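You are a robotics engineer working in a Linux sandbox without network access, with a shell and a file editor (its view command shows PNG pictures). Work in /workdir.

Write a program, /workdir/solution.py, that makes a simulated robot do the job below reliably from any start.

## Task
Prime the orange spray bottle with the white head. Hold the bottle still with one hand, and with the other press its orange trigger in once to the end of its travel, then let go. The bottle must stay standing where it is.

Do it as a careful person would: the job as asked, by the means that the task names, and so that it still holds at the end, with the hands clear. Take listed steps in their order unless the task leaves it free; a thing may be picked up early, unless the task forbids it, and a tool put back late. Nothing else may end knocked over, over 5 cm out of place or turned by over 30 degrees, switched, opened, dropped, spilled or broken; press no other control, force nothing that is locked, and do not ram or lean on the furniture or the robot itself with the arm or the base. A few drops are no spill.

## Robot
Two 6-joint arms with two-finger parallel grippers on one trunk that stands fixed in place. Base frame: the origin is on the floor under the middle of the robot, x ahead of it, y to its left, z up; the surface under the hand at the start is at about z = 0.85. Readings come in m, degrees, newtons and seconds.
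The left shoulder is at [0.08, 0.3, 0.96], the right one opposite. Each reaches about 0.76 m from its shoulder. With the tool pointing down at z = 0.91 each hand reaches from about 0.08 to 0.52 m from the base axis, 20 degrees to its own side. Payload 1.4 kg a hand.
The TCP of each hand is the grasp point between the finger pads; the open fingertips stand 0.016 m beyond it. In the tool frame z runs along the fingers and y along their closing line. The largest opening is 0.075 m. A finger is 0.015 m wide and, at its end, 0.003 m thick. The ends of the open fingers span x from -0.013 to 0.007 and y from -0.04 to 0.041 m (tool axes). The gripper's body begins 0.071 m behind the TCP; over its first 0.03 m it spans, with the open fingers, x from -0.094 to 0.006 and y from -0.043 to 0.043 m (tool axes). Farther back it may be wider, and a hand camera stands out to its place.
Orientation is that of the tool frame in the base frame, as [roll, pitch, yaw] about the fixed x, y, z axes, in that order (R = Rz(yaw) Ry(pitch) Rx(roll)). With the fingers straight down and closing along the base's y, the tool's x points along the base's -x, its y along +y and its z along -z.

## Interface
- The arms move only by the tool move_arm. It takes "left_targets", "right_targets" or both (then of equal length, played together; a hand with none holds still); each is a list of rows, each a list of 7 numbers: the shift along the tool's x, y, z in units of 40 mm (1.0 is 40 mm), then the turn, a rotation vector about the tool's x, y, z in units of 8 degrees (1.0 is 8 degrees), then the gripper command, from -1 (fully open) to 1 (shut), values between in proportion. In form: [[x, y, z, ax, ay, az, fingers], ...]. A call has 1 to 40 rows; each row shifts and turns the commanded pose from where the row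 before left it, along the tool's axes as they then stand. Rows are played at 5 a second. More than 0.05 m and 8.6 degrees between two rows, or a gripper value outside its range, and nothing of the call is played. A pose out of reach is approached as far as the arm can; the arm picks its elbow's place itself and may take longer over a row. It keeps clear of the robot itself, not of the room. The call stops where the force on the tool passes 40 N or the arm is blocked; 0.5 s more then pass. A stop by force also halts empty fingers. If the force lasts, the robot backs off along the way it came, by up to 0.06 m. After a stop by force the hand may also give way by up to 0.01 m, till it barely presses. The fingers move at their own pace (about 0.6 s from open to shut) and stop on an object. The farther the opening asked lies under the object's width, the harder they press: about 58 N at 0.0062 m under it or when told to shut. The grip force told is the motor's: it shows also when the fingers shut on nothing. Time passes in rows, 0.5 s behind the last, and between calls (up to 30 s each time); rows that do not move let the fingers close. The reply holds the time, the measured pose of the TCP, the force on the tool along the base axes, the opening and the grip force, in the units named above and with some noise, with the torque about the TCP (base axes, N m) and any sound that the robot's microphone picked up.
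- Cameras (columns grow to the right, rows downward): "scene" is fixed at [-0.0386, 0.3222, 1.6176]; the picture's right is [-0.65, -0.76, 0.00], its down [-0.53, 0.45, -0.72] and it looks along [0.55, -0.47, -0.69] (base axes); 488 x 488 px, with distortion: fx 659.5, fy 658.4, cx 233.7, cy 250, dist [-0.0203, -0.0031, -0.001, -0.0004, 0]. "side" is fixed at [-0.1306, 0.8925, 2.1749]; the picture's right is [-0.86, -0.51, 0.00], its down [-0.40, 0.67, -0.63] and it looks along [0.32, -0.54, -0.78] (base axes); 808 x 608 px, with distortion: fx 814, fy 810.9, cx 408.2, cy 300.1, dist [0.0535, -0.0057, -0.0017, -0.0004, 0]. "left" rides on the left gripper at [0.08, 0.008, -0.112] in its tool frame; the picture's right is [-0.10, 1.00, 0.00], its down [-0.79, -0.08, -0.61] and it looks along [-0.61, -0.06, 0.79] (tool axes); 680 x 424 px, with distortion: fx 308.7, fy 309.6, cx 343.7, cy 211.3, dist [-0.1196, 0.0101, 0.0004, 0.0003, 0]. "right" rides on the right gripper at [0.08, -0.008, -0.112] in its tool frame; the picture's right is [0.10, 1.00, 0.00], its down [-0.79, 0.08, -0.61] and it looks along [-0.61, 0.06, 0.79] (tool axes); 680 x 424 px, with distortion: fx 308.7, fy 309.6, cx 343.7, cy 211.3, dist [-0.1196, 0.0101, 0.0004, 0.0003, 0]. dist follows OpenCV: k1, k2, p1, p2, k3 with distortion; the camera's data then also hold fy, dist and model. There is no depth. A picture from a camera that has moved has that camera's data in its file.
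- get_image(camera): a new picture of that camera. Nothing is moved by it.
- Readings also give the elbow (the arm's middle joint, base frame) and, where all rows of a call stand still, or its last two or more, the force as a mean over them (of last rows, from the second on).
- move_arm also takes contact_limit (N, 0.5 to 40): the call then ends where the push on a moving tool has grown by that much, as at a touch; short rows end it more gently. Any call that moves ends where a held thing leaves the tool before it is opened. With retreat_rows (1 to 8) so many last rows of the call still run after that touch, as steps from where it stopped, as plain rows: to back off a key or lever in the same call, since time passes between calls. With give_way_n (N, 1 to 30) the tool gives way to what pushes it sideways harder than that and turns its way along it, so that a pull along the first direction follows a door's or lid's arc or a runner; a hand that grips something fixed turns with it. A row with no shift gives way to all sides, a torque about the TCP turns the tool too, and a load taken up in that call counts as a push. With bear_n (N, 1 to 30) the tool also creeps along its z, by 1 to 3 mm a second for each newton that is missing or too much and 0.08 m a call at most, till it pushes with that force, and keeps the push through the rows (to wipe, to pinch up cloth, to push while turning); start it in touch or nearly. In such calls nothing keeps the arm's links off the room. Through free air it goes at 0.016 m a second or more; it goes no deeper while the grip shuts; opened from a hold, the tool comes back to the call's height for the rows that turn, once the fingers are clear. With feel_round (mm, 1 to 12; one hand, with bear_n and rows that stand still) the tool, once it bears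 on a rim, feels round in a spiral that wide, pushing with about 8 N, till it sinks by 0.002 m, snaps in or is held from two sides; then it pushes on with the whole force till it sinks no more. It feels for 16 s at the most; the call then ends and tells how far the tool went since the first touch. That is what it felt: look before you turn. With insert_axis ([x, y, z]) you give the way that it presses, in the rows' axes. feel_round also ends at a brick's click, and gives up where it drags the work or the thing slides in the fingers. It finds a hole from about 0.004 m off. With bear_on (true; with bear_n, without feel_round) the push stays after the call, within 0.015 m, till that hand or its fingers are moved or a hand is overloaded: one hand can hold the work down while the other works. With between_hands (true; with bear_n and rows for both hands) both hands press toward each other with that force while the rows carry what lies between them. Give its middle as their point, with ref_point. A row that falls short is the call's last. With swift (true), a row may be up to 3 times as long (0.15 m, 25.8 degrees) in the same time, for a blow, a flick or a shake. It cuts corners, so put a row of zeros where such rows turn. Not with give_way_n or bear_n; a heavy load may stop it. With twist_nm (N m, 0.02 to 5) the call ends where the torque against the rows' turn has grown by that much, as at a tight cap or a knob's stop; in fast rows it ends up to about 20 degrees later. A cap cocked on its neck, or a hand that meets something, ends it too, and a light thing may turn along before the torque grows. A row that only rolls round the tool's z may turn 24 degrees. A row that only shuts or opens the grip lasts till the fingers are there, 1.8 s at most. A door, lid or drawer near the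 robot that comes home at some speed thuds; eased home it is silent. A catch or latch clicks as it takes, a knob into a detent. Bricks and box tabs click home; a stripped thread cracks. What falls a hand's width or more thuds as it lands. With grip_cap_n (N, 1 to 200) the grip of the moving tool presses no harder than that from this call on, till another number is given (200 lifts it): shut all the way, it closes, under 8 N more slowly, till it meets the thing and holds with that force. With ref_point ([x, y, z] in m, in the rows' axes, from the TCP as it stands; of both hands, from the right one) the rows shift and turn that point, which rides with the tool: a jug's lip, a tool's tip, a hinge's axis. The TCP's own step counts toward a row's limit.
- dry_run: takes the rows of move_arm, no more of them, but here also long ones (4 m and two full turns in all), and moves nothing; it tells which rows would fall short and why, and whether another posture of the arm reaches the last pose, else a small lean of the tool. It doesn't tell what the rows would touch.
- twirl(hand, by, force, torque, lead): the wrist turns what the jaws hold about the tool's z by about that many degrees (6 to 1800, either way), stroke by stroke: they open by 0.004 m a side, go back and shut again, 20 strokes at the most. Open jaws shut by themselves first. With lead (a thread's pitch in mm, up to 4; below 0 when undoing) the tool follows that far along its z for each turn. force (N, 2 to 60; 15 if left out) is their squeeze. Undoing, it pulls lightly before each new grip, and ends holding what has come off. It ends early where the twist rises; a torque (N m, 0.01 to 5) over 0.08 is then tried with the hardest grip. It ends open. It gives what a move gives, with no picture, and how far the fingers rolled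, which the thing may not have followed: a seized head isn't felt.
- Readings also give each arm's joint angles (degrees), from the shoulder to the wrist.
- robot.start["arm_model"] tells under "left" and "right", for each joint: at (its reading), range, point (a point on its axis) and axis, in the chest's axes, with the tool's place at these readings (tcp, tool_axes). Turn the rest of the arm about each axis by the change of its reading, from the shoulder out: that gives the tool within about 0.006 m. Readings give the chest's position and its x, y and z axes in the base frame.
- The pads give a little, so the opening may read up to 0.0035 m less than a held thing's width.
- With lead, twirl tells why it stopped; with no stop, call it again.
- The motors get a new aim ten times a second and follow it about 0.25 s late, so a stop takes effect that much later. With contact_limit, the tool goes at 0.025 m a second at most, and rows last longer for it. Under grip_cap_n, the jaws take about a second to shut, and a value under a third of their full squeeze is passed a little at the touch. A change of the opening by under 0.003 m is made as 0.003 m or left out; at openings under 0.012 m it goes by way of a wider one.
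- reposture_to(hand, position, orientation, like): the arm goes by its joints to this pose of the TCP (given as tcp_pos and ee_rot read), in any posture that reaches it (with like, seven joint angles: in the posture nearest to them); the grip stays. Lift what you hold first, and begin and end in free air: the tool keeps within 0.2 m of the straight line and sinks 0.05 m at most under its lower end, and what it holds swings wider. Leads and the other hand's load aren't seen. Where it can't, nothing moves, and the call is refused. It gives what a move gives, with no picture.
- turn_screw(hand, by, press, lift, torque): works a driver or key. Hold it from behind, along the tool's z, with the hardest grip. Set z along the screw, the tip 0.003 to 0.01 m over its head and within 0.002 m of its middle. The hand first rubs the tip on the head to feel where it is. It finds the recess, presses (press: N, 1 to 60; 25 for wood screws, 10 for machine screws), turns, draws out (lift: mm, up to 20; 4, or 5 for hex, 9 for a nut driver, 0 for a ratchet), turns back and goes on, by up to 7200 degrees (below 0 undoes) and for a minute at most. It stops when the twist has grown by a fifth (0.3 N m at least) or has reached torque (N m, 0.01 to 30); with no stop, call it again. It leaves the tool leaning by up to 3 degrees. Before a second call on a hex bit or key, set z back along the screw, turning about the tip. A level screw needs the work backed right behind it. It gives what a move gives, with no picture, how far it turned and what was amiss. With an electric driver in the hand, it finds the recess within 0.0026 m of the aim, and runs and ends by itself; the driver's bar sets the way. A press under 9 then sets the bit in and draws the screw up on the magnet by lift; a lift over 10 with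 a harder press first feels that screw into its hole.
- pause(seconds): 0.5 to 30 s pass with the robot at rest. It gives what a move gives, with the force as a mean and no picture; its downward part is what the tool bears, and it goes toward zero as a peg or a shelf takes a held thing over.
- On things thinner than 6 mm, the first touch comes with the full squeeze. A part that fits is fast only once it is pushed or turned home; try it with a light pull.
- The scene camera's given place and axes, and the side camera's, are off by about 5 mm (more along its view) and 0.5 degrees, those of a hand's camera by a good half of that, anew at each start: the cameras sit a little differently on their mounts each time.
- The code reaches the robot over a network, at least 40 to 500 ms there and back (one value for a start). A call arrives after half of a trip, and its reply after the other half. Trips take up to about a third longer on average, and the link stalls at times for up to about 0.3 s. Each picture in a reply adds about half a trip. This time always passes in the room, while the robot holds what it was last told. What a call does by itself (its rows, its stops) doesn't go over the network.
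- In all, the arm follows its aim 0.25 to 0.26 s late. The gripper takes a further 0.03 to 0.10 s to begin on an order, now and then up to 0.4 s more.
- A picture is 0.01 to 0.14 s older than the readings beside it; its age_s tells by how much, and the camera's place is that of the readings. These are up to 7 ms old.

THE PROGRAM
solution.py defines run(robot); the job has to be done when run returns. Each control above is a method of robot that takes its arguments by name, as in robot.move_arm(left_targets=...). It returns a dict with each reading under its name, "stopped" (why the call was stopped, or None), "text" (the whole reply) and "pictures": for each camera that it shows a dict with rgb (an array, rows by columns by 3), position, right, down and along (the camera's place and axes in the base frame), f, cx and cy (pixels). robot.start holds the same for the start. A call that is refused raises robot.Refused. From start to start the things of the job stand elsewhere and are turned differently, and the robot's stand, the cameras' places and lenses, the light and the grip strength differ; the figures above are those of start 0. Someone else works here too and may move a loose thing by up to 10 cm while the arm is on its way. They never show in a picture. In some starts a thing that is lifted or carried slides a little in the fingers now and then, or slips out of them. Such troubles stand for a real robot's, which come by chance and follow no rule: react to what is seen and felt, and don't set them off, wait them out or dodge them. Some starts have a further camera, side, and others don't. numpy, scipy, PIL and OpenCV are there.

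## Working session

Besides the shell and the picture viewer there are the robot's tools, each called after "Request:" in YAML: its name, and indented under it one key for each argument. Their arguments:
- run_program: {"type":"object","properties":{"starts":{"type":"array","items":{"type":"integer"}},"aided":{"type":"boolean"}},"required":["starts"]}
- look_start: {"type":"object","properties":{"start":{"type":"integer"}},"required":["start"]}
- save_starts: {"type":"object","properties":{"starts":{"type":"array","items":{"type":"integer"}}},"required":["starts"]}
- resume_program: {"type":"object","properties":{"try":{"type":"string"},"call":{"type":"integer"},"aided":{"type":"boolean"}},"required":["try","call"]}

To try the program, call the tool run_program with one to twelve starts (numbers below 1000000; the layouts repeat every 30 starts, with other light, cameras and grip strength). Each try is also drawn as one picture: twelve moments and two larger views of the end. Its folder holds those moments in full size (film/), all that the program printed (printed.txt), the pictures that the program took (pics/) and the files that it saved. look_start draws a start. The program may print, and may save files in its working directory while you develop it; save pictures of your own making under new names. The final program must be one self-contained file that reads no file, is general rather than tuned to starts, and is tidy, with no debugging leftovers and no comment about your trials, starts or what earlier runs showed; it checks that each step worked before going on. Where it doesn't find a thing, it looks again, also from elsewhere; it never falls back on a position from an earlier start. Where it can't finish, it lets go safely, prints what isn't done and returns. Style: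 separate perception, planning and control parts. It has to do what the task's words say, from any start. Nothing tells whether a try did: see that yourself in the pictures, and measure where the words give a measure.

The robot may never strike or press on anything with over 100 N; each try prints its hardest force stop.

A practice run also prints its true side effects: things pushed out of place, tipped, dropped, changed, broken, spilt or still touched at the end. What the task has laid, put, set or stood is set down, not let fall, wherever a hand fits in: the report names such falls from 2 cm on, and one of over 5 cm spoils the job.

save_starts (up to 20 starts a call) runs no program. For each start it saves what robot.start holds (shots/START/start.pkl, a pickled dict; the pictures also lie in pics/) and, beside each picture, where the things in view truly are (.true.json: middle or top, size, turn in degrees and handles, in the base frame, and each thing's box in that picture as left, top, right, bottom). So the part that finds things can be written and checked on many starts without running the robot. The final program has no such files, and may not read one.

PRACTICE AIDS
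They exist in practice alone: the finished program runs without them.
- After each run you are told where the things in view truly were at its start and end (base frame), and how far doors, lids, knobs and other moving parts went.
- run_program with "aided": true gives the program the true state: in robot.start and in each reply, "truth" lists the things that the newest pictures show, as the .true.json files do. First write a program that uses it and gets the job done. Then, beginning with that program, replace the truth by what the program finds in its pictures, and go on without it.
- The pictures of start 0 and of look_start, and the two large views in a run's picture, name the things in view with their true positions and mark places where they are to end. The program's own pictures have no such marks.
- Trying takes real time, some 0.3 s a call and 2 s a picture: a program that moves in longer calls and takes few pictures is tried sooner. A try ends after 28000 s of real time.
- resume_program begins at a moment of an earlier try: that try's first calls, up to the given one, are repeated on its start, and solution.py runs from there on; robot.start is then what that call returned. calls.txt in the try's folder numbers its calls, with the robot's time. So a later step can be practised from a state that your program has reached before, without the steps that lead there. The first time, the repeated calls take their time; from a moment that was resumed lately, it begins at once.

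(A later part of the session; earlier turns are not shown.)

Request:
run_program:
  starts: [200000,22461,200002,24503,25524,26545,200006,28587,29608,200009]

```text
start 200000: the program ran to its end; ended at 127 s after 55 calls; force stops 0; side effects: none; picture: runs/021_start200000/film.png
truly, at the start (base frame, m): bike degreaser bottle middle [0.5, -0.251, 0.962], turned -16.0 degrees; bike degreaser bottle trigger middle [0.47, -0.242, 1.03], turned to -0.0 degrees (shut 0.0, open 20.0); wiring harness middle [0.695, 0.239, 0.857], turned 163.0 degrees; yellow-ringed harness brake connector middle [0.707, 0.228, 0.864], turned -121.0 degrees; yellow harness brake connector middle [0.699, 0.189, 0.865], turned -60.0 degrees; blue-ringed harness throttle connector middle [0.709, 0.203, 0.868], turned -80.0 degrees; green harness display connector middle [0.72, 0.201, 0.876], turned -59.0 degrees; harness branch middle [0.729, 0.249, 0.869]; harness branch middle [0.732, 0.244, 0.865]; harness branch middle [0.733, 0.247, 0.858]; microfibre cloth middle [0.53, -0.562, 0.853], its own corners [[0.42, -0.467, 0.854], [0.435, -0.669, 0.853], [0.639, -0.657, 0.855], [0.626, -0.452, 0.856]], 100% lying open; harness branch middle [0.739, 0.24, 0.859]; harness cable middle [0.74, 0.219, 0.859]; harness main connector middle [0.744, 0.188, 0.856], turned 56.0 degrees; nail brush middle [0.67, -0.42, 0.867], turned -5.0 degrees; test lead plug middle [0.691, 0.566, 0.855], turned 96.0 degrees
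truly, at the end (base frame, m): bike degreaser bottle middle [0.501, -0.248, 0.962], turned -17.0 degrees; bike degreaser bottle trigger middle [0.471, -0.239, 1.03], turned to -0.0 degrees (shut 0.0, open 20.0); microfibre cloth middle [0.53, -0.562, 0.853], its own corners [[0.42, -0.467, 0.854], [0.435, -0.669, 0.853], [0.639, -0.657, 0.855], [0.626, -0.452, 0.856]], 100% lying open; nail brush middle [0.67, -0.42, 0.867], turned -5.0 degrees; lock ring middle [0.7, -0.33, 0.9], turned -90.0 degrees; wiring harness middle [0.695, 0.239, 0.857], turned 163.0 degrees; yellow-ringed harness brake connector middle [0.707, 0.228, 0.864], turned -121.0 degrees; yellow harness brake connector middle [0.699, 0.189, 0.865], turned -60.0 degrees; harness branch middle [0.729, 0.249, 0.869]; green harness display connector middle [0.72, 0.201, 0.876], turned -59.0 degrees
truly, parts that move: bike degreaser bottle trigger turns from 0 (shut) to 20 (open) degrees: -0 at the start, -0 to 20 on the way, -0 at the end; left brake handle turns from 0 (shut) to 22 (open) degrees: -0 at the start, -0 to -0 on the way, -0 at the end
The bottle is primed.

start 22461: the program ran to its end; ended at 111 s after 56 calls; force stops 0; side effects: none; picture: runs/021_start22461/film.png
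truly, at the start (base frame, m): bike degreaser bottle middle [0.44, 0.173, 0.962], turned 157.0 degrees; bike degreaser bottle trigger middle [0.468, 0.161, 1.03], turned to -0.0 degrees (shut 0.0, open 20.0); nail brush middle [0.57, -0.37, 0.867], turned -5.0 degrees; wiring harness middle [0.595, 0.289, 0.857], turned 163.0 degrees; lock ring middle [0.6, -0.28, 0.9], turned -90.0 degrees; yellow-ringed harness brake connector middle [0.607, 0.278, 0.864], turned -121.0 degrees; yellow harness brake connector middle [0.599, 0.239, 0.865], turned -60.0 degrees; microfibre cloth middle [0.43, -0.512, 0.853], its own corners [[0.32, -0.417, 0.854], [0.335, -0.619, 0.853], [0.539, -0.607, 0.855], [0.526, -0.402, 0.856]], 100% lying open; blue-ringed harness throttle connector middle [0.609, 0.253, 0.868], turned -80.0 degrees; green harness display connector middle [0.62, 0.251, 0.876], turned -59.0 degrees; harness branch middle [0.629, 0.299, 0.869]; harness branch middle [0.632, 0.294, 0.865]; harness branch middle [0.633, 0.297, 0.858]; harness branch middle [0.639, 0.29, 0.859]; harness cable middle [0.64, 0.269, 0.859]; harness main connector middle [0.644, 0.238, 0.856], turned 56.0 degrees
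truly, at the end (base frame, m): bike degreaser bottle middle [0.44, 0.173, 0.962], turned 157.0 degrees; bike degreaser bottle trigger middle [0.468, 0.161, 1.03], turned to -0.0 degrees (shut 0.0, open 20.0); microfibre cloth middle [0.43, -0.512, 0.853], its own corners [[0.32, -0.417, 0.854], [0.335, -0.619, 0.853], [0.539, -0.607, 0.855], [0.526, -0.402, 0.856]], 100% lying open; nail brush middle [0.57, -0.37, 0.867], turned -5.0 degrees; lock ring middle [0.6, -0.28, 0.9], turned -90.0 degrees; wiring harness middle [0.595, 0.289, 0.857], turned 163.0 degrees; yellow-ringed harness brake connector middle [0.607, 0.278, 0.864], turned -121.0 degrees; blue-ringed harness throttle connector middle [0.609, 0.253, 0.868], turned -80.0 degrees; yellow harness brake connector middle [0.599, 0.239, 0.865], turned -60.0 degrees; green harness display connector middle [0.62, 0.251, 0.876], turned -59.0 degrees; harness branch middle [0.629, 0.299, 0.869]; harness branch middle [0.632, 0.294, 0.865]; harness branch middle [0.633, 0.297, 0.858]; harness branch middle [0.639, 0.29, 0.859]; harness cable middle [0.64, 0.269, 0.859]; harness main connector middle [0.644, 0.238, 0.856], turned 56.0 degrees
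truly, parts that move: bike degreaser bottle trigger turns from 0 (shut) to 20 (open) degrees: -0 at the start, -0 to 20 on the way, -0 at the end; left brake handle turns from 0 (shut) to 22 (open) degrees: -0 at the start, -0 to -0 on the way, -0 at the end; right brake handle turns from 0 (shut) to 22 (open) degrees: -0 at the start, -0 to -0 on the way, -0 at the end; left barrel adjuster turns from 0 (shut) to 1800 (open) degrees: 0 at the start, 0 to 0 on the way, 0 at the end
The bottle is primed.

start 200002: the program ran to its end; ended at 118 s after 58 calls; force stops 0; side effects: none; picture: runs/021_start200002/film.png
truly, at the start (base frame, m): bike degreaser bottle middle [0.455, 0.084, 0.962], turned 21.0 degrees; bike degreaser bottle trigger middle [0.426, 0.073, 1.03], turned to -0.0 degrees (shut 0.0, open 20.0); nail brush middle [0.62, -0.42, 0.867], turned -5.0 degrees; lock ring middle [0.65, -0.33, 0.9], turned -90.0 degrees; wiring harness middle [0.645, 0.239, 0.857], turned 163.0 degrees; yellow-ringed harness brake connector middle [0.657, 0.228, 0.864], turned -121.0 degrees; yellow harness brake connector middle [0.649, 0.189, 0.865], turned -60.0 degrees; microfibre cloth middle [0.48, -0.562, 0.853], its own corners [[0.37, -0.467, 0.854], [0.385, -0.669, 0.853], [0.589, -0.657, 0.855], [0.576, -0.452, 0.856]], 100% lying open; blue-ringed harness throttle connector middle [0.659, 0.203, 0.868], turned -80.0 degrees; harness branch middle [0.679, 0.249, 0.869]; green harness display connector middle [0.67, 0.201, 0.876], turned -59.0 degrees; harness branch middle [0.682, 0.244, 0.865]; harness branch middle [0.683, 0.247, 0.858]; harness branch middle [0.689, 0.24, 0.859]; harness cable middle [0.69, 0.219, 0.859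]; harness main connector middle [0.694, 0.188, 0.856], turned 56.0 degrees
truly, at the end (base frame, m): bike degreaser bottle middle [0.456, 0.086, 0.962], turned 22.0 degrees; bike degreaser bottle trigger middle [0.428, 0.075, 1.03], turned to -0.0 degrees (shut 0.0, open 20.0); microfibre cloth middle [0.48, -0.562, 0.853], its own corners [[0.37, -0.467, 0.854], [0.385, -0.669, 0.853], [0.589, -0.657, 0.855], [0.576, -0.452, 0.856]], 100% lying open; nail brush middle [0.62, -0.42, 0.867], turned -5.0 degrees; lock ring middle [0.65, -0.33, 0.9], turned -90.0 degrees; wiring harness middle [0.645, 0.239, 0.857], turned 163.0 degrees; yellow-ringed harness brake connector middle [0.657, 0.228, 0.864], turned -121.0 degrees; blue-ringed harness throttle connector middle [0.659, 0.203, 0.868], turned -80.0 degrees; yellow harness brake connector middle [0.649, 0.189, 0.865], turned -60.0 degrees; harness branch middle [0.679, 0.249, 0.869]; green harness display connector middle [0.67, 0.201, 0.876], turned -59.0 degrees; harness branch middle [0.682, 0.244, 0.865]; harness branch middle [0.683, 0.247, 0.858]; harness branch middle [0.689, 0.24, 0.859]; test lead plug middle [0.641, 0.566, 0.855], turned 96.0 degrees; harness cable middle [0.69, 0.219, 0.859]
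truly, parts that move: bike degreaser bottle trigger turns from 0 (shut) to 20 (open) degrees: -0 at the start, -0 to 20 on the way, -0 at the end; left brake handle turns from 0 (shut) to 22 (open) degrees: -0 at the start, -0 to -0 on the way, -0 at the end; right brake handle turns from 0 (shut) to 22 (open) degrees: -0 at the start, -0 to -0 on the way, -0 at the end; left barrel adjuster turns from 0 (shut) to 1800 (open) degrees: 0 at the start, 0 to 0 on the way, 0 at the end
The bottle is primed.

start 24503: the program ran to its end; ended at 118 s after 55 calls; force stops 0; side effects: none; picture: runs/021_start24503/film.png
truly, at the start (base frame, m): bike degreaser bottle middle [0.452, 0.059, 0.962], turned 83.0 degrees; bike degreaser bottle trigger middle [0.448, 0.028, 1.03], turned to -0.0 degrees (shut 0.0, open 20.0); wiring harness middle [0.595, 0.289, 0.857], turned 163.0 degrees; yellow-ringed harness brake connector middle [0.607, 0.278, 0.864], turned -121.0 degrees; yellow harness brake connector middle [0.599, 0.239, 0.865], turned -60.0 degrees; blue-ringed harness throttle connector middle [0.609, 0.253, 0.868], turned -80.0 degrees; microfibre cloth middle [0.43, -0.512, 0.853], its own corners [[0.32, -0.417, 0.854], [0.335, -0.619, 0.853], [0.539, -0.607, 0.855], [0.526, -0.402, 0.856]], 100% lying open; green harness display connector middle [0.62, 0.251, 0.876], turned -59.0 degrees; harness branch middle [0.629, 0.299, 0.869]; harness branch middle [0.632, 0.294, 0.865]; harness branch middle [0.633, 0.297, 0.858]; harness branch middle [0.639, 0.29, 0.859]; harness cable middle [0.64, 0.269, 0.859]; harness main connector middle [0.644, 0.238, 0.856], turned 56.0 degrees; right brake handle middle [0.663, 0.156,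 0.862], turned to -0.0 degrees (shut 0.0, open 22.0); right brake lever middle [0.725, 0.18, 0.865], turned -90.0 degrees
truly, at the end (base frame, m): bike degreaser bottle middle [0.452, 0.058, 0.962], turned 83.0 degrees; bike degreaser bottle trigger middle [0.448, 0.027, 1.03], turned to -0.0 degrees (shut 0.0, open 20.0); microfibre cloth middle [0.43, -0.512, 0.853], its own corners [[0.32, -0.417, 0.854], [0.335, -0.619, 0.853], [0.539, -0.607, 0.855], [0.526, -0.402, 0.856]], 100% lying open; nail brush middle [0.57, -0.37, 0.867], turned -5.0 degrees; lock ring middle [0.6, -0.28, 0.9], turned -90.0 degrees; wiring harness middle [0.595, 0.289, 0.857], turned 163.0 degrees; yellow-ringed harness brake connector middle [0.607, 0.278, 0.864], turned -121.0 degrees; blue-ringed harness throttle connector middle [0.609, 0.253, 0.868], turned -80.0 degrees; yellow harness brake connector middle [0.599, 0.239, 0.865], turned -60.0 degrees; green harness display connector middle [0.62, 0.251, 0.876], turned -59.0 degrees; harness branch middle [0.629, 0.299, 0.869]; harness branch middle [0.632, 0.294, 0.865]; harness branch middle [0.633, 0.297, 0.858]; harness branch middle [0.639, 0.29, 0.859]; harness cable middle [0.64, 0.269, 0.859]; harness main connector middle [0.644, 0.238, 0.856], turned 56.0 degrees
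truly, parts that move: bike degreaser bottle trigger turns from 0 (shut) to 20 (open) degrees: -0 at the start, -0 to 20 on the way, -0 at the end; right brake handle turns from 0 (shut) to 22 (open) degrees: -0 at the start, -0 to -0 on the way, -0 at the end; left brake handle turns from 0 (shut) to 22 (open) degrees: -0 at the start, -0 to -0 on the way, -0 at the end
The bottle is primed.

start 25524: the program ran to its end; ended at 128 s after 55 calls; force stops 0; side effects: none; picture: runs/021_start25524/film.png
truly, at the start (base frame, m): bike degreaser bottle middle [0.56, 0.257, 0.962], turned 49.0 degrees; bike degreaser bottle trigger middle [0.54, 0.234, 1.03], turned to -0.0 degrees (shut 0.0, open 20.0); microfibre cloth middle [0.53, -0.512, 0.853], its own corners [[0.42, -0.417, 0.854], [0.435, -0.619, 0.853], [0.639, -0.607, 0.855], [0.626, -0.402, 0.856]], 100% lying open; nail brush middle [0.67, -0.37, 0.867], turned -5.0 degrees; wiring harness middle [0.695, 0.289, 0.857], turned 163.0 degrees; lock ring middle [0.7, -0.28, 0.9], turned -90.0 degrees; yellow harness brake connector middle [0.699, 0.239, 0.865], turned -60.0 degrees; yellow-ringed harness brake connector middle [0.707, 0.278, 0.864], turned -121.0 degrees; blue-ringed harness throttle connector middle [0.709, 0.253, 0.868], turned -80.0 degrees; green harness display connector middle [0.72, 0.251, 0.876], turned -59.0 degrees; harness branch middle [0.729, 0.299, 0.869]; harness branch middle [0.732, 0.294, 0.865]; harness branch middle [0.733, 0.297, 0.858]; harness branch middle [0.739, 0.29, 0.859]; harness cable middle [0.74, 0.269, 0.859]; harness main connector middle [0.744, 0.238, 0.856], turned 56.0 degrees
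truly, at the end (base frame, m): bike degreaser bottle middle [0.559, 0.257, 0.962], turned 49.0 degrees; bike degreaser bottle trigger middle [0.539, 0.234, 1.03], turned to -0.0 degrees (shut 0.0, open 20.0); microfibre cloth middle [0.53, -0.512, 0.853], its own corners [[0.42, -0.417, 0.854], [0.435, -0.619, 0.853], [0.639, -0.607, 0.855], [0.626, -0.402, 0.856]], 100% lying open; nail brush middle [0.67, -0.37, 0.867], turned -5.0 degrees; lock ring middle [0.7, -0.28, 0.9], turned -90.0 degrees; wiring harness middle [0.695, 0.289, 0.857], turned 163.0 degrees; yellow-ringed harness brake connector middle [0.707, 0.278, 0.864], turned -121.0 degrees; yellow harness brake connector middle [0.699, 0.239, 0.865], turned -60.0 degrees; blue-ringed harness throttle connector middle [0.709, 0.253, 0.868], turned -80.0 degrees; green harness display connector middle [0.72, 0.251, 0.876], turned -59.0 degrees; harness branch middle [0.729, 0.299, 0.869]; harness branch middle [0.732, 0.294, 0.865]; harness branch middle [0.733, 0.297, 0.858]; harness branch middle [0.739, 0.29, 0.859]; harness cable middle [0.74, 0.269, 0.859]
truly, parts that move: bike degreaser bottle trigger turns from 0 (shut) to 20 (open) degrees: -0 at the start, -0 to 20 on the way, -0 at the end; right brake handle turns from 0 (shut) to 22 (open) degrees: -0 at the start, -0 to -0 on the way, -0 at the end; left brake handle turns from 0 (shut) to 22 (open) degrees: -0 at the start, -0 to -0 on the way, -0 at the end; right barrel adjuster turns from 0 (shut) to 1800 (open) degrees: 0 at the start, 0 to 0 on the way, 0 at the end
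The bottle is primed.

start 26545: the program ran to its end; ended at 116 s after 55 calls; force stops 0; side effects: none; picture: runs/021_start26545/film.png
truly, at the start (base frame, m): bike degreaser bottle middle [0.558, -0.001, 0.962], turned 34.0 degrees; bike degreaser bottle trigger middle [0.532, -0.018, 1.03], turned to -0.0 degrees (shut 0.0, open 20.0); microfibre cloth middle [0.48, -0.512, 0.853], its own corners [[0.37, -0.417, 0.854], [0.385, -0.619, 0.853], [0.589, -0.607, 0.855], [0.576, -0.402, 0.856]], 100% lying open; nail brush middle [0.62, -0.37, 0.867], turned -5.0 degrees; wiring harness middle [0.645, 0.289, 0.857], turned 163.0 degrees; lock ring middle [0.65, -0.28, 0.9], turned -90.0 degrees; yellow harness brake connector middle [0.649, 0.239, 0.865], turned -60.0 degrees; yellow-ringed harness brake connector middle [0.657, 0.278, 0.864], turned -121.0 degrees; blue-ringed harness throttle connector middle [0.659, 0.253, 0.868], turned -80.0 degrees; green harness display connector middle [0.67, 0.251, 0.876], turned -59.0 degrees; harness branch middle [0.679, 0.299, 0.869]; harness branch middle [0.682, 0.294, 0.865]; harness branch middle [0.683, 0.297, 0.858]; harness branch middle [0.689, 0.29, 0.859]; harness cable middle [0.69, 0.269, 0.859]; harness main connector middle [0.694, 0.238, 0.856], turned 56.0 degrees
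truly, at the end (base frame, m): bike degreaser bottle middle [0.559, 0.0, 0.962], turned 34.0 degrees; bike degreaser bottle trigger middle [0.533, -0.017, 1.03], turned to -0.0 degrees (shut 0.0, open 20.0); microfibre cloth middle [0.48, -0.512, 0.853], its own corners [[0.37, -0.417, 0.854], [0.385, -0.619, 0.853], [0.589, -0.607, 0.855], [0.576, -0.402, 0.856]], 100% lying open; nail brush middle [0.62, -0.37, 0.867], turned -5.0 degrees; lock ring middle [0.65, -0.28, 0.9], turned -90.0 degrees; wiring harness middle [0.645, 0.289, 0.857], turned 163.0 degrees; yellow-ringed harness brake connector middle [0.657, 0.278, 0.864], turned -121.0 degrees; yellow harness brake connector middle [0.649, 0.239, 0.865], turned -60.0 degrees; blue-ringed harness throttle connector middle [0.659, 0.253, 0.868], turned -80.0 degrees; green harness display connector middle [0.67, 0.251, 0.876], turned -59.0 degrees; harness branch middle [0.679, 0.299, 0.869]; harness branch middle [0.682, 0.294, 0.865]; harness branch middle [0.683, 0.297, 0.858]; harness branch middle [0.689, 0.29, 0.859]; harness cable middle [0.69, 0.269, 0.859]; harness main connector middle [0.694, 0.238, 0.856], turned 56.0 degrees
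truly, parts that move: bike degreaser bottle trigger turns from 0 (shut) to 20 (open) degrees: -0 at the start, -0 to 20 on the way, -0 at the end; right brake handle turns from 0 (shut) to 22 (open) degrees: -0 at the start, -0 to -0 on the way, -0 at the end; left brake handle turns from 0 (shut) to 22 (open) degrees: -0 at the start, -0 to -0 on the way, -0 at the end; left barrel adjuster turns from 0 (shut) to 1800 (open) degrees: 0 at the start, 0 to 0 on the way, 0 at the end
The bottle is primed.

start 200006: the program ran to its end; ended at 123 s after 60 calls; force stops 0; side effects: none; picture: runs/021_start200006/film.png
truly, at the start (base frame, m): bike degreaser bottle middle [0.467, 0.042, 0.962], turned -160.0 degrees; bike degreaser bottle trigger middle [0.496, 0.052, 1.03], turned to -0.0 degrees (shut 0.0, open 20.0); microfibre cloth middle [0.48, -0.462, 0.853], its own corners [[0.37, -0.367, 0.854], [0.385, -0.569, 0.853], [0.589, -0.557, 0.855], [0.576, -0.352, 0.856]], 100% lying open; nail brush middle [0.62, -0.32, 0.867], turned -5.0 degrees; yellow harness brake connector middle [0.649, 0.289, 0.865], turned -60.0 degrees; wiring harness middle [0.645, 0.339, 0.857], turned 163.0 degrees; lock ring middle [0.65, -0.23, 0.9], turned -90.0 degrees; yellow-ringed harness brake connector middle [0.657, 0.328, 0.864], turned -121.0 degrees; blue-ringed harness throttle connector middle [0.659, 0.303, 0.868], turned -80.0 degrees; green harness display connector middle [0.67, 0.301, 0.876], turned -59.0 degrees; harness branch middle [0.679, 0.349, 0.869]; harness branch middle [0.682, 0.344, 0.865]; harness branch middle [0.683, 0.347, 0.858]; harness cable middle [0.69, 0.319, 0.859]; harness branch middle [0.689, 0.34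, 0.859]; harness main connector middle [0.694, 0.288, 0.856], turned 56.0 degrees
truly, at the end (base frame, m): bike degreaser bottle middle [0.467, 0.041, 0.962], turned -159.0 degrees; bike degreaser bottle trigger middle [0.495, 0.052, 1.03], turned to -0.0 degrees (shut 0.0, open 20.0); microfibre cloth middle [0.48, -0.462, 0.853], its own corners [[0.37, -0.367, 0.854], [0.385, -0.569, 0.853], [0.589, -0.557, 0.855], [0.576, -0.352, 0.856]], 100% lying open; nail brush middle [0.62, -0.32, 0.867], turned -5.0 degrees; lock ring middle [0.65, -0.23, 0.9], turned -90.0 degrees; wiring harness middle [0.645, 0.339, 0.857], turned 163.0 degrees; yellow harness brake connector middle [0.649, 0.289, 0.865], turned -60.0 degrees; yellow-ringed harness brake connector middle [0.657, 0.328, 0.864], turned -121.0 degrees; blue-ringed harness throttle connector middle [0.659, 0.303, 0.868], turned -80.0 degrees; green harness display connector middle [0.67, 0.301, 0.876], turned -59.0 degrees; harness branch middle [0.679, 0.349, 0.869]; harness branch middle [0.682, 0.344, 0.865]; harness branch middle [0.683, 0.347, 0.858]; harness branch middle [0.689, 0.34, 0.859]; harness cable middle [0.69, 0.319, 0.859]; sponge middle [0.58, -0.63, 0.866]
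truly, parts that move: bike degreaser bottle trigger turns from 0 (shut) to 20 (open) degrees: -0 at the start, -0 to 20 on the way, -0 at the end; right brake handle turns from 0 (shut) to 22 (open) degrees: -0 at the start, -0 to -0 on the way, -0 at the end; left brake handle turns from 0 (shut) to 22 (open) degrees: -0 at the start, -0 to -0 on the way, -0 at the end; left barrel adjuster turns from 0 (shut) to 1800 (open) degrees: 0 at the start, 0 to 0 on the way, 0 at the end
The bottle is primed.

start 28587: the program ran to its end; ended at 121 s after 53 calls; force stops 0; side effects: none; picture: runs/021_start28587/film.png
truly, at the start (base frame, m): bike degreaser bottle middle [0.462, 0.149, 0.962], turned 51.0 degrees; bike degreaser bottle trigger middle [0.442, 0.126, 1.03], turned to -0.0 degrees (shut 0.0, open 20.0); microfibre cloth middle [0.53, -0.562, 0.853], its own corners [[0.42, -0.467, 0.854], [0.435, -0.669, 0.853], [0.639, -0.657, 0.855], [0.626, -0.452, 0.856]], 100% lying open; wiring harness middle [0.695, 0.239, 0.857], turned 163.0 degrees; yellow-ringed harness brake connector middle [0.707, 0.228, 0.864], turned -121.0 degrees; yellow harness brake connector middle [0.699, 0.189, 0.865], turned -60.0 degrees; blue-ringed harness throttle connector middle [0.709, 0.203, 0.868], turned -80.0 degrees; green harness display connector middle [0.72, 0.201, 0.876], turned -59.0 degrees; harness branch middle [0.729, 0.249, 0.869]; harness branch middle [0.732, 0.244, 0.865]; harness branch middle [0.733, 0.247, 0.858]; harness branch middle [0.739, 0.24, 0.859]; harness cable middle [0.74, 0.219, 0.859]; harness main connector middle [0.744, 0.188, 0.856], turned 56.0 degrees; test lead plug middle [0.691, 0.566, 0.855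], turned 96.0 degrees; right brake handle middle [0.763, 0.106, 0.862], turned to -0.0 degrees (shut 0.0, open 22.0)
truly, at the end (base frame, m): bike degreaser bottle middle [0.462, 0.15, 0.962], turned 51.0 degrees; bike degreaser bottle trigger middle [0.443, 0.126, 1.03], turned to -0.0 degrees (shut 0.0, open 20.0); microfibre cloth middle [0.53, -0.562, 0.853], its own corners [[0.42, -0.467, 0.854], [0.435, -0.669, 0.853], [0.639, -0.657, 0.855], [0.626, -0.452, 0.856]], 100% lying open; nail brush middle [0.67, -0.42, 0.867], turned -5.0 degrees; lock ring middle [0.7, -0.33, 0.9], turned -90.0 degrees; wiring harness middle [0.695, 0.239, 0.857], turned 163.0 degrees; yellow-ringed harness brake connector middle [0.707, 0.228, 0.864], turned -121.0 degrees; yellow harness brake connector middle [0.699, 0.189, 0.865], turned -60.0 degrees; blue-ringed harness throttle connector middle [0.709, 0.203, 0.868], turned -80.0 degrees; harness branch middle [0.729, 0.249, 0.869]; green harness display connector middle [0.72, 0.201, 0.876], turned -59.0 degrees; harness branch middle [0.732, 0.244, 0.865]; harness branch middle [0.733, 0.247, 0.858]; test lead plug middle [0.691, 0.566, 0.855], turned 96.0 degrees; harness branch middle [0.739, 0.24, 0.859]
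truly, parts that move: bike degreaser bottle trigger turns from 0 (shut) to 20 (open) degrees: -0 at the start, -0 to 20 on the way, -0 at the end; right brake handle turns from 0 (shut) to 22 (open) degrees: -0 at the start, -0 to -0 on the way, -0 at the end; left brake handle turns from 0 (shut) to 22 (open) degrees: -0 at the start, -0 to -0 on the way, -0 at the end
The bottle is primed.

start 29608: the program ran to its end; ended at 116 s after 59 calls; force stops 0; side effects: none; picture: runs/021_start29608/film.png
truly, at the start (base frame, m): bike degreaser bottle middle [0.577, -0.143, 0.962], turned -158.0 degrees; bike degreaser bottle trigger middle [0.605, -0.132, 1.03], turned to -0.0 degrees (shut 0.0, open 20.0); microfibre cloth middle [0.48, -0.512, 0.853], its own corners [[0.37, -0.417, 0.854], [0.385, -0.619, 0.853], [0.589, -0.607, 0.855], [0.576, -0.402, 0.856]], 100% lying open; nail brush middle [0.62, -0.37, 0.867], turned -5.0 degrees; wiring harness middle [0.645, 0.289, 0.857], turned 163.0 degrees; lock ring middle [0.65, -0.28, 0.9], turned -90.0 degrees; yellow-ringed harness brake connector middle [0.657, 0.278, 0.864], turned -121.0 degrees; yellow harness brake connector middle [0.649, 0.239, 0.865], turned -60.0 degrees; blue-ringed harness throttle connector middle [0.659, 0.253, 0.868], turned -80.0 degrees; green harness display connector middle [0.67, 0.251, 0.876], turned -59.0 degrees; harness branch middle [0.679, 0.299, 0.869]; harness branch middle [0.682, 0.294, 0.865]; harness branch middle [0.683, 0.297, 0.858]; harness branch middle [0.689, 0.29, 0.859]; harness cable middle [0.69, 0.269, 0.859]; harness main connector middle [0.694, 0.238, 0.856], turned 56.0 degrees
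truly, at the end (base frame, m): bike degreaser bottle middle [0.578, -0.142, 0.962], turned -158.0 degrees; bike degreaser bottle trigger middle [0.606, -0.131, 1.03], turned to -0.0 degrees (shut 0.0, open 20.0); microfibre cloth middle [0.48, -0.512, 0.853], its own corners [[0.37, -0.417, 0.854], [0.385, -0.619, 0.853], [0.589, -0.607, 0.855], [0.576, -0.402, 0.856]], 100% lying open; nail brush middle [0.62, -0.37, 0.867], turned -5.0 degrees; lock ring middle [0.65, -0.28, 0.9], turned -90.0 degrees; wiring harness middle [0.645, 0.289, 0.857], turned 163.0 degrees; yellow-ringed harness brake connector middle [0.657, 0.278, 0.864], turned -121.0 degrees; yellow harness brake connector middle [0.649, 0.239, 0.865], turned -60.0 degrees; blue-ringed harness throttle connector middle [0.659, 0.253, 0.868], turned -80.0 degrees; green harness display connector middle [0.67, 0.251, 0.876], turned -59.0 degrees; harness branch middle [0.679, 0.299, 0.869]; harness branch middle [0.682, 0.294, 0.865]; harness branch middle [0.683, 0.297, 0.858]; harness branch middle [0.689, 0.29, 0.859]; harness cable middle [0.69, 0.269, 0.859]; harness main connector middle [0.694, 0.238, 0.856], turned 56.0 degrees
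truly, parts that move: bike degreaser bottle trigger turns from 0 (shut) to 20 (open) degrees: -0 at the start, -0 to 20 on the way, -0 at the end; left brake handle turns from 0 (shut) to 22 (open) degrees: -0 at the start, -0 to -0 on the way, -0 at the end; right brake handle turns from 0 (shut) to 22 (open) degrees: -0 at the start, -0 to -0 on the way, -0 at the end; left barrel adjuster turns from 0 (shut) to 1800 (open) degrees: 0 at the start, 0 to 0 on the way, 0 at the end
The bottle is primed.

start 200009: the program ran to its end; ended at 113 s after 55 calls; force stops 0; side effects: none; picture: runs/021_start200009/film.png
truly, at the start (base frame, m): bike degreaser bottle middle [0.576, 0.24, 0.962], turned -33.0 degrees; bike degreaser bottle trigger middle [0.55, 0.256, 1.03], turned to -0.0 degrees (shut 0.0, open 20.0); microfibre cloth middle [0.53, -0.562, 0.853], its own corners [[0.42, -0.467, 0.854], [0.435, -0.669, 0.853], [0.639, -0.657, 0.855], [0.626, -0.452, 0.856]], 100% lying open; nail brush middle [0.67, -0.42, 0.867], turned -5.0 degrees; lock ring middle [0.7, -0.33, 0.9], turned -90.0 degrees; wiring harness middle [0.695, 0.239, 0.857], turned 163.0 degrees; yellow-ringed harness brake connector middle [0.707, 0.228, 0.864], turned -121.0 degrees; yellow harness brake connector middle [0.699, 0.189, 0.865], turned -60.0 degrees; blue-ringed harness throttle connector middle [0.709, 0.203, 0.868], turned -80.0 degrees; green harness display connector middle [0.72, 0.201, 0.876], turned -59.0 degrees; harness branch middle [0.729, 0.249, 0.869]; harness branch middle [0.732, 0.244, 0.865]; harness branch middle [0.733, 0.247, 0.858]; harness branch middle [0.739, 0.24, 0.859]; harness cable middle [0.74, 0.219, 0.859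]
truly, at the end (base frame, m): bike degreaser bottle middle [0.576, 0.239, 0.962], turned -33.0 degrees; bike degreaser bottle trigger middle [0.551, 0.256, 1.03], turned to -0.0 degrees (shut 0.0, open 20.0); microfibre cloth middle [0.53, -0.562, 0.853], its own corners [[0.42, -0.467, 0.854], [0.435, -0.669, 0.853], [0.639, -0.657, 0.855], [0.626, -0.452, 0.856]], 100% lying open; nail brush middle [0.67, -0.42, 0.867], turned -5.0 degrees; lock ring middle [0.7, -0.33, 0.9], turned -90.0 degrees; wiring harness middle [0.695, 0.239, 0.857], turned 163.0 degrees; yellow-ringed harness brake connector middle [0.707, 0.228, 0.864], turned -121.0 degrees; yellow harness brake connector middle [0.699, 0.189, 0.865], turned -60.0 degrees; blue-ringed harness throttle connector middle [0.709, 0.203, 0.868], turned -80.0 degrees; harness branch middle [0.729, 0.249, 0.869]; green harness display connector middle [0.72, 0.201, 0.876], turned -59.0 degrees
truly, parts that move: bike degreaser bottle trigger turns from 0 (shut) to 20 (open) degrees: -0 at the start, -0 to 20 on the way, -0 at the end; right brake handle turns from 0 (shut) to 22 (open) degrees: -0 at the start, -0 to -0 on the way, -0 at the end; left brake handle turns from 0 (shut) to 22 (open) degrees: -0 at the start, -0 to -0 on the way, -0 at the end; right barrel adjuster turns from 0 (shut) to 1800 (open) degrees: 0 at the start, 0 to 0 on the way, 0 at the end
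The bottle is primed.
```

```bash
cd /workdir; sed -n 520,1170p solution.py | cut -c1-130 | head -330
```

```text
        elbow = np.arccos(((span ** 2 - upper ** 2 - fore ** 2) / (2 * upper * fore)).clip(-1, 1))
        shoulder = np.arctan2(far, high) - np.arctan2(fore * np.sin(elbow), upper + fore * np.cos(elbow))
        unrolled = out * np.cos(lean)[..., None] - UP * np.sin(lean)[..., None]
        roll = np.arctan2((np.cross(unrolled, x) * z).sum(-1), (unrolled * x).sum(-1))
        q = np.degrees(np.stack([swing, shoulder, elbow, lean - shoulder - elbow, yaw, roll], -1))
        q = q * self.signs + self.zero
        room = np.minimum(q - self.limits[:, 0], self.limits[:, 1] - q).min(-1)
        return q, np.minimum(room, (upper + fore - span) / (2 * MM))

    def posture(self, q):
        """Tool poses for joint angles, with the chain of shoulder, elbow, bend, wrist and wrist motor."""
        angles = np.radians((q - self.zero) * self.signs)
        swing, shoulder, elbow, bend, yaw, roll = np.moveaxis(angles[..., None], -2, 0)
        out = np.concatenate([np.cos(swing), np.sin(swing), 0 * swing], -1)
        chain = [self.base + self.offset * out]
        for length, lean in zip(self.lengths, np.cumsum([shoulder, elbow, bend], 0)):
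            link = out * np.sin(lean) + UP * np.cos(lean)
            chain.append(chain[-1] + length * link)
        unrolled = out * np.cos(lean) - UP * np.sin(lean)
        z = link * np.cos(yaw) + np.cross(UP, out) * np.sin(yaw)
        x = unrolled * np.cos(roll) + np.cross(z, unrolled) * np.sin(roll)
        axes = np.stack([x, np.cross(z, x), z], -1)
        return pose(axes, chain[-1] - axes @ self.wrist), chain + [chain[-1] - 0.055 * unrolled]

    def spheres(self, q):
        """Centres and radii of spheres that cover the arm and its open hand."""
        tools, (shoulder, elbow, bend, wrist, motor) = self.posture(q)
        links = [shoulder + (elbow - shoulder) * s for s in (0.5, 0.75)]
        links += [elbow + (bend - elbow) * s for s in np.linspace(0, 1, 6)] + [wrist, motor]
        centres = np.concatenate([np.stack(links, -2), carry(tools, self.HAND_POINTS)], -2)
        return centres, np.r_[[self.LINK_RADIUS] * len(links), [self.HAND_RADIUS] * len(self.HAND_POINTS)]

    def clearances(self, q, bottle, other):
        """Room left to the bottle, the bench, the robot's own bulk, the other arm's spheres and the joints' ends."""
        centres, radii = self.spheres(q)
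        to_bottle = np.full(centres.shape[:-1], FAR)
        if bottle is not None:
            to_bottle = COARSE_BOTTLE.query(carry(inverse(bottle), centres), distance_upper_bound=FAR)[0]
        to_other = np.min([cKDTree(other[0][other[1] == radius]).query(centres, distance_upper_bound=FAR)[0] - radius
                           for radius in np.unique(other[1])], 0)
        hand = centres[..., -len(self.HAND_POINTS) - 2:, :]
        to_stand = np.maximum(hand[..., 0] - self.base[0] - 0.09, hand[..., 2] - self.base[2] - 0.05)
        to_upper_arm = np.linalg.norm(hand[..., None, :] - centres[..., None, :3, :], axis=-1).min(-1) - 0.06
        to_ends = np.minimum(q - self.limits[:, 0], self.limits[:, 1] - q) * 4 * MM
        rooms = (to_bottle - radii, centres[..., 2] - radii - BENCH_Z, np.minimum(to_stand, to_upper_arm),
                 to_other - radii, to_ends)
        return np.stack([room.min(-1) for room in rooms], -1).clip(max=FAR - 2 * self.LINK_RADIUS)


FAR = 0.27
WANTED_ROOM = np.array([0.035, 0.04, 0.01, 0.04, 0.012])    # in the order of Arm.clearances
ROOM_SCALES = np.array([0.03, 0.035, 0.015, 0.03, 0.015])


def danger(clearances):
    """A smooth cost that grows steeply as any room falls under what is wanted."""
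    return np.exp((WANTED_ROOM - clearances) / ROOM_SCALES).sum(-1)


def risk(margin, scale):
    """A cost that is 1 at no margin, fades with more and bars less."""
    return np.where(margin < 0, np.inf, np.exp(-np.maximum(margin, 0) / scale))


@dataclass(eq=False)
class Grasp:
    tool: np.ndarray    # the tool's pose in the bottle's frame
    lead_in: float      # length of the straight way in, along the fingers
    cost: float
    drag: np.ndarray    # how the bottle gives way when the fingers shut

    @property
    def ready(self):
        return self.tool @ shift(z=-self.lead_in)

    @property
    def settled(self):
        return inverse(self.drag) @ self.tool


def beyond_finger(points):
    """How far points (x, z in tool axes) lie outside the outline of a finger's face."""
    (tip, tip_back, *_), (waist, waist_back, *_) = FINGER_CUTS[0], FINGER_CUTS[3]
    slope = unit(np.array([waist - tip, tip_back - waist_back]))
    x, z = points[..., 0] / MM, points[..., 1] / MM
    return MM * np.maximum(np.maximum(z - tip, x - FINGER_EDGE), slope[0] * (x - tip_back) + slope[1] * (z - tip))


def squeeze_grasp(axes):
    """Place a hand of this orientation with one finger before the trigger and one behind the collar."""
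    def seen(parts, low=0.0, high=1.0):
        points = np.vstack([part.points for part in parts])
        return (points[(points[:, 2] > low) & (points[:, 2] < high)] - NECK) @ axes

    ahead = np.sign(axes[0, 1])
    axes = axes * [1, ahead, 1]
    neck = seen([BOTTLE["body"], BOTTLE["collar"]], 0.146)
    rest, pressed = (seen([trigger_shape(angle)], 0.0, 0.178) for angle in (0.0, TRIGGER_TRAVEL))
    back, front = neck[:, 1].min(), rest[:, 1].max()
    bearings = [neck[neck[:, 1] < back + 3.5 * MM], rest[rest[:, 1] > front - 3.5 * MM], pressed]
    others = np.vstack([seen([BOTTLE["head"], BOTTLE["nozzle"]]), seen([BOTTLE["body"]], 0.09, 0.135)])
    others = others[(others[:, 1] < back + 4 * MM) | (others[:, 1] > pressed[:, 1].max() - 6 * MM)]
    shifts = grid(range(-30, 31, 2), range(-24, 17, 2)) * MM

    def outside(points):
        return beyond_finger(thinned(points[:, ::2], 2 * MM) - shifts[:, None]).min(1)

    margins = np.array([outside(others)] + [-outside(points) for points in bearings])
    best = np.exp(-margins / (2 * MM)).sum(0).argmin()
    place = NECK + axes @ [shifts[best, 0], (back + front) / 2, shifts[best, 1]]
    tool = pose(axes * [1, ahead, 1], place)
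    skew, lowest = np.degrees(np.arccos(axes[0, 1])), carry(tool, Arm.HAND_POINTS)[:, 2].min()
    cost = (risk(margins[:, best].min() - 1.5 * MM, 1.5 * MM) + risk((OPEN - front + back) / 2 - 3 * MM, MM)
            + risk(lowest - 0.025, 0.008) + 0.3 * (skew / 35) ** 4)
    return Grasp(tool, 0.045, float(cost), pose())


def hold_grasp(axes, spot, skew):
    """Put the fingertips on a spot of the head's flanks; coming askew reaches farther but turns the bottle."""
    drag = nudged(pose(), spot * MM, np.r_[0, 0, 0, skew * UP])
    tool = drag @ pose(axes, spot * MM) @ shift(z=-8 * MM)
    collar = carry(inverse(tool), BOTTLE["collar"].points)
    gaps = hand_tree(OPEN).query(carry(inverse(tool), COARSE_BOTTLE.data), distance_upper_bound=0.03)[0]
    spare = min(gaps.min(), beyond_finger(collar[:, ::2]).min())
    cost = risk(spare - 5 * MM, 3 * MM) + 0.3 * (skew / 8) ** 2 + 0.1 * ((spot[0] - 7) / 29) ** 6
    return Grasp(tool, 0.02, float(cost), drag)


@lru_cache(None)
def grasp_choices():
    """All workable ways to squeeze and to hold, whatever the arms can reach."""
    leans = [(pitch, 0) for pitch in (-14, -7, 0, 7, 14)] + [(pitch, 180) for pitch in range(0, 51, 10)]
    squeezes = [squeeze_grasp(tool_axes(side * heading, pitch, roll + tilt))
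                for side, heading, (pitch, roll), tilt in product((1, -1), range(74, 137, 6), leans, (-12, 0, 12))]
    spots = np.array([(-22, 0, 205), (-14, 0, 207), (2, 0, 207), (16, 0, 209), (28, 0, 212), (36, 0, 214)])
    slants = [(pitch, 0) for pitch in range(-10, 191, 10)]
    slants += product((-10, 0, 10, 170, 180, 190), (-17, -12, -6, 6, 12, 17))
    holds = [hold_grasp(tool_axes(0, pitch, roll), spot, skew)
             for (pitch, skew), roll, spot in product(slants, (0, 180), spots)]
    return [[grasp for grasp in grasps if np.isfinite(grasp.cost)] for grasps in (squeezes, holds)]


def resemblance(tools, failed):
    """The cost of tool poses being turned like poses that did not work."""
    return sum(0.3 * risk(np.linalg.norm(turn_of(tools[:, :3, :3] @ tool[:3, :3].T), axis=1), 12) for tool in failed)


def grasp_costs(arm, bottle, grasps, failed):
    """Each grasp's own cost, plus that of the arm's reach and of its likeness to grasps that failed."""
    ways = np.array([[grasp.tool, grasp.ready] for grasp in grasps])
    reach = risk(arm.joints(bottle @ ways)[1].min(1), 4.0)
    return np.array([grasp.cost for grasp in grasps]) + reach + resemblance(ways[:, 0], failed)


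def crowding(squeeze, hold):
    """The cost of the gap between the open squeezing hand and the shut holding hand."""
    points = carry(inverse(squeeze.tool) @ hold.settled, hand_tree(HEAD_WIDTH).data)
    gap = hand_tree(OPEN).query(points[np.linalg.norm(points, axis=1) < 0.17], distance_upper_bound=0.04)[0].min()
    return float(risk(gap - 6 * MM, 4 * MM))


@dataclass
class Plan:
    squeezer: str
    holder: str
    squeeze: Grasp
    hold: Grasp

    def cost(self, arms, bottles, failed):
        parts = ((self.squeezer, self.squeeze), (self.holder, self.hold))
        alone = sum(grasp_costs(arms[name], bottles[name], [grasp], failed)[0] for name, grasp in parts)
        return alone + crowding(self.squeeze, self.hold)

    def arms_keep_apart(self, arms, bottles):
        spheres = [arms[name].spheres(arms[name].joints(bottles[self.squeezer] @ grasp.tool)[0])
                   for name, grasp in ((self.squeezer, self.squeeze), (self.holder, self.hold))]
        (first, first_radii), (second, second_radii) = spheres
        gaps = np.linalg.norm(first[:, None] - second, axis=-1) - first_radii[:, None] - second_radii
        return gaps[np.maximum(first_radii[:, None], second_radii) > Arm.HAND_RADIUS].min() > 0.03


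def plan_grasps(arms, bottles, failed=()):
    """The safest pairing of a squeeze by one arm and a hold by the other, or None."""
    squeezes, holds = grasp_choices()
    costs = np.array([grasp_costs(arms[a], bottles[a], squeezes, failed)[:, None]
                      + grasp_costs(arms[b], bottles[b], holds, failed) for a, b in (HANDS, HANDS[::-1])])
    best, bound = None, np.inf
    for index in np.argsort(costs, axis=None)[:4000]:
        side, i, j = np.unravel_index(index, costs.shape)
        if costs[side, i, j] >= bound - 0.005:
            break
        plan = Plan(HANDS[side], HANDS[1 - side], squeezes[i], holds[j])
        cost = costs[side, i, j] + crowding(plan.squeeze, plan.hold)
        if cost < bound and plan.arms_keep_apart(arms, bottles):
            best, bound = plan, cost
    return best


def out_of_sight(tool):
    """How far the bottle's upper half sticks out of the picture, which ends along the fingers' direction."""
    return max(0, carry(inverse(tool), np.outer((0.1, 0.225), UP))[:, 0].max() - 0.06)


def plan_way(arm, bottle, grasp, other, failed):
    """Poses in the bottle's frame that lead from a safe lookout to a grasp's straight way in, or None."""
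    ways, costs = [], []
    for swing, nod, back, lift in product(range(-40, 41, 10), range(-30, 31, 10),
                                          (0.1, 0.13, 0.16), (-0.05, -0.025, 0, 0.03)):
        axes = turn([0, 0, swing]) @ grasp.tool[:3, :3] @ turn([0, nod, 0])
        lookout = pose(axes, grasp.tool[:3, 3] + lift * UP) @ shift(z=-back)
        ways.append([blend(lookout, grasp.ready, share) for share in (0, 0.4, 0.75, 1)])
        costs.append(0.5 * (swing ** 2 + nod ** 2) / 30 ** 2 + 4 * abs(lift) + (out_of_sight(lookout) / 0.06) ** 2)
    ways = np.array(ways)
    q, room = arm.joints(bottle @ ways)
    costs = np.array(costs) + 3 * risk(room.min(1), 4.0) + 6 * resemblance(ways[:, 0], failed)
    usable = np.flatnonzero(np.isfinite(costs))
    if not len(usable):
        return None
    clearances = arm.clearances(q[usable], bottle, other)
    costs = costs[usable] + danger(clearances[:, 0]) + 0.2 * danger(clearances[:, 1:3]).sum(1)
    return list(ways[usable[costs.argmin()]])


def perch(arm, outward, pitch, far, high):
    """Joint angles that hold the hand so far from and high over its shoulder, turned outward by some degrees."""
    heading = np.sign(arm.base[1]) * outward
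    return arm.joints(pose(tool_axes(heading, pitch, 0), arm.base + turn(heading * UP) @ [far, 0, high]))[0]


def plan_rest(arm, bottle, other, spread_out):
    """Joint angles that fold the arm up, turned outward by at least so much, out of the bottle's way."""
    turns = spread_out + np.array([0, 10, 20, 30])
    q = np.array([perch(arm, outward, 45, 0.31, 0.13) for outward in turns])
    return q[(danger(arm.clearances(q, bottle, other)) + 0.005 * turns).argmin()]


def plan_transit(arm, start, goal, bottle, other):
    """A smooth path of joint angles that bows away from all that is near, or None if none keeps clear."""
    def basis(count):
        share = (1 - np.cos(np.linspace(0, np.pi, count))) / 2
        return start + np.outer(share, goal - start), np.sin(np.pi * np.outer(share, orders)) / orders

    def cost(sizes):
        path = straight + bows @ sizes.reshape(-1, 6)
        values = danger(arm.clearances(path[:, None] + np.eye(7, 6, -1), bottle, other))
        total = values[:, 0].mean() + (sizes ** 2).sum() / 100 ** 2
        slopes = (bows.T @ (values[:, 1:] - values[:, :1])).ravel() / len(path) + 2 * sizes / 100 ** 2
        return np.log(total), slopes / total

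    orders = np.arange(1, 5)
    straight, bows = basis(26)
    ends = arm.clearances(np.array([start, goal]), bottle, other)
    needed = np.minimum(WANTED_ROOM, ends.min(0) - 4 * MM)
    seeds = np.random.default_rng(0).normal(0, 25, (60, len(orders), 6)) / orders[:, None]
    seeds = seeds[np.argsort(danger(arm.clearances(straight + bows @ seeds, bottle, other)).mean(1))[:4]]
    for seed in [0 * seeds[0], *seeds]:
        sizes = minimize(cost, seed.ravel(), jac=True, method="L-BFGS-B", options={"maxfun": 30, "maxls": 5}).x
        fine, fine_bows = basis(200)
        path = fine + fine_bows @ sizes.reshape(-1, 6)
        if (arm.clearances(path, bottle, other) >= needed).all():
            return path
    return None


# ----------------------------------------------------------------------------- control

class Setback(Exception):
    """A step did not work out; the hands can back off and try again."""


class Lost(Setback):
    """The bottle is not seen where it was."""


class Hand:
    """Drives one arm, and keeps where this arm's own readings put the bottle."""

    ROWS_PER_CALL = 40
    FRICTION = (0.2, 0.7, 0.4, 0.45, 0.3, 0.3)    # a first guess at the degrees by which each joint trails

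    def __init__(self, robot, name):
        self.robot, self.name = robot, name
        self.arm = Arm(robot.start, name)
        self.read(robot.start)
        self.command, self.grip = self.tool, -1.0
        self.friction = np.array(self.FRICTION)
        self.mount_error = mount_error(robot.start["pictures"][name], self.tool, self.opening)
        self.bottle, self.seen_from = None, None
        self.way_back = []

    def read(self, reply):
        axes = Rotation.from_euler("xyz", reply[f"{self.name}_ee_rot"], degrees=True).as_matrix()
        self.tool = pose(axes, reply[f"{self.name}_tcp_pos"])
        self.q = np.array(reply[f"{self.name}_joint angles"])[Arm.JOINTS]
        self.opening = reply[f"{self.name}_opening"]
        self.reply = reply

    def heard(self, sound):
        return sound in str(self.reply.get("heard"))

    def play(self, poses=(), rest=1, **options):
        """Command a row to each pose, then some rows at rest."""
        poses = [*poses] + [poses[-1] if len(poses) else self.command] * rest
        for first in range(0, len(poses), self.ROWS_PER_CALL):
            chunk = np.array([self.command, *poses[first:first + self.ROWS_PER_CALL]])
            rows = [[*(step[:3, 3] / 0.04), *(turn_of(step[:3, :3]) / 8), self.grip]
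                    for step in inverse(chunk[:-1]) @ chunk[1:]]
            try:
                reply = self.robot.move_arm(**{f"{self.name}_targets": np.round(rows, 5).tolist()}, **options)
            except self.robot.Refused as refusal:
                raise Setback(f"a move of the {self.name} arm was refused ({refusal})") from refusal
            self.read(reply)
            self.command = chunk[-1]
            distance, angle = apart(self.command, self.tool)
            if reply["stopped"] or "out of reach" in reply["text"] or distance > 0.04 or angle > 12:
                self.command = self.tool
                raise Setback(f"the {self.name} arm did not get through ({reply['stopped'] or 'it fell short'})")

    def travel(self, path):
        """Follow a finely sampled path of joint angles."""
        tools = self.arm.posture(path)[0]
        steps = np.array([apart(a, b) for a, b in zip(tools, tools[1:])]) / [0.025, 6]
        rows = np.cumsum(np.maximum(steps.max(1), abs(np.diff(path, axis=0)).max(1) / 4))
        marks = np.searchsorted(rows, np.linspace(0, rows[-1], int(rows[-1]) + 2)[1:]).clip(max=len(rows) - 1)
        self.play([*line(self.command, tools[marks[0] + 1], 0.025), *tools[marks[1:] + 1]])

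    def still_to_go(self, goal):
        """The shift (mm) and turn that lead to a pose, along the tool's axes."""
        step = inverse(self.tool) @ goal
        return np.r_[step[:3, 3] / MM, turn_of(step[:3, :3])]
```

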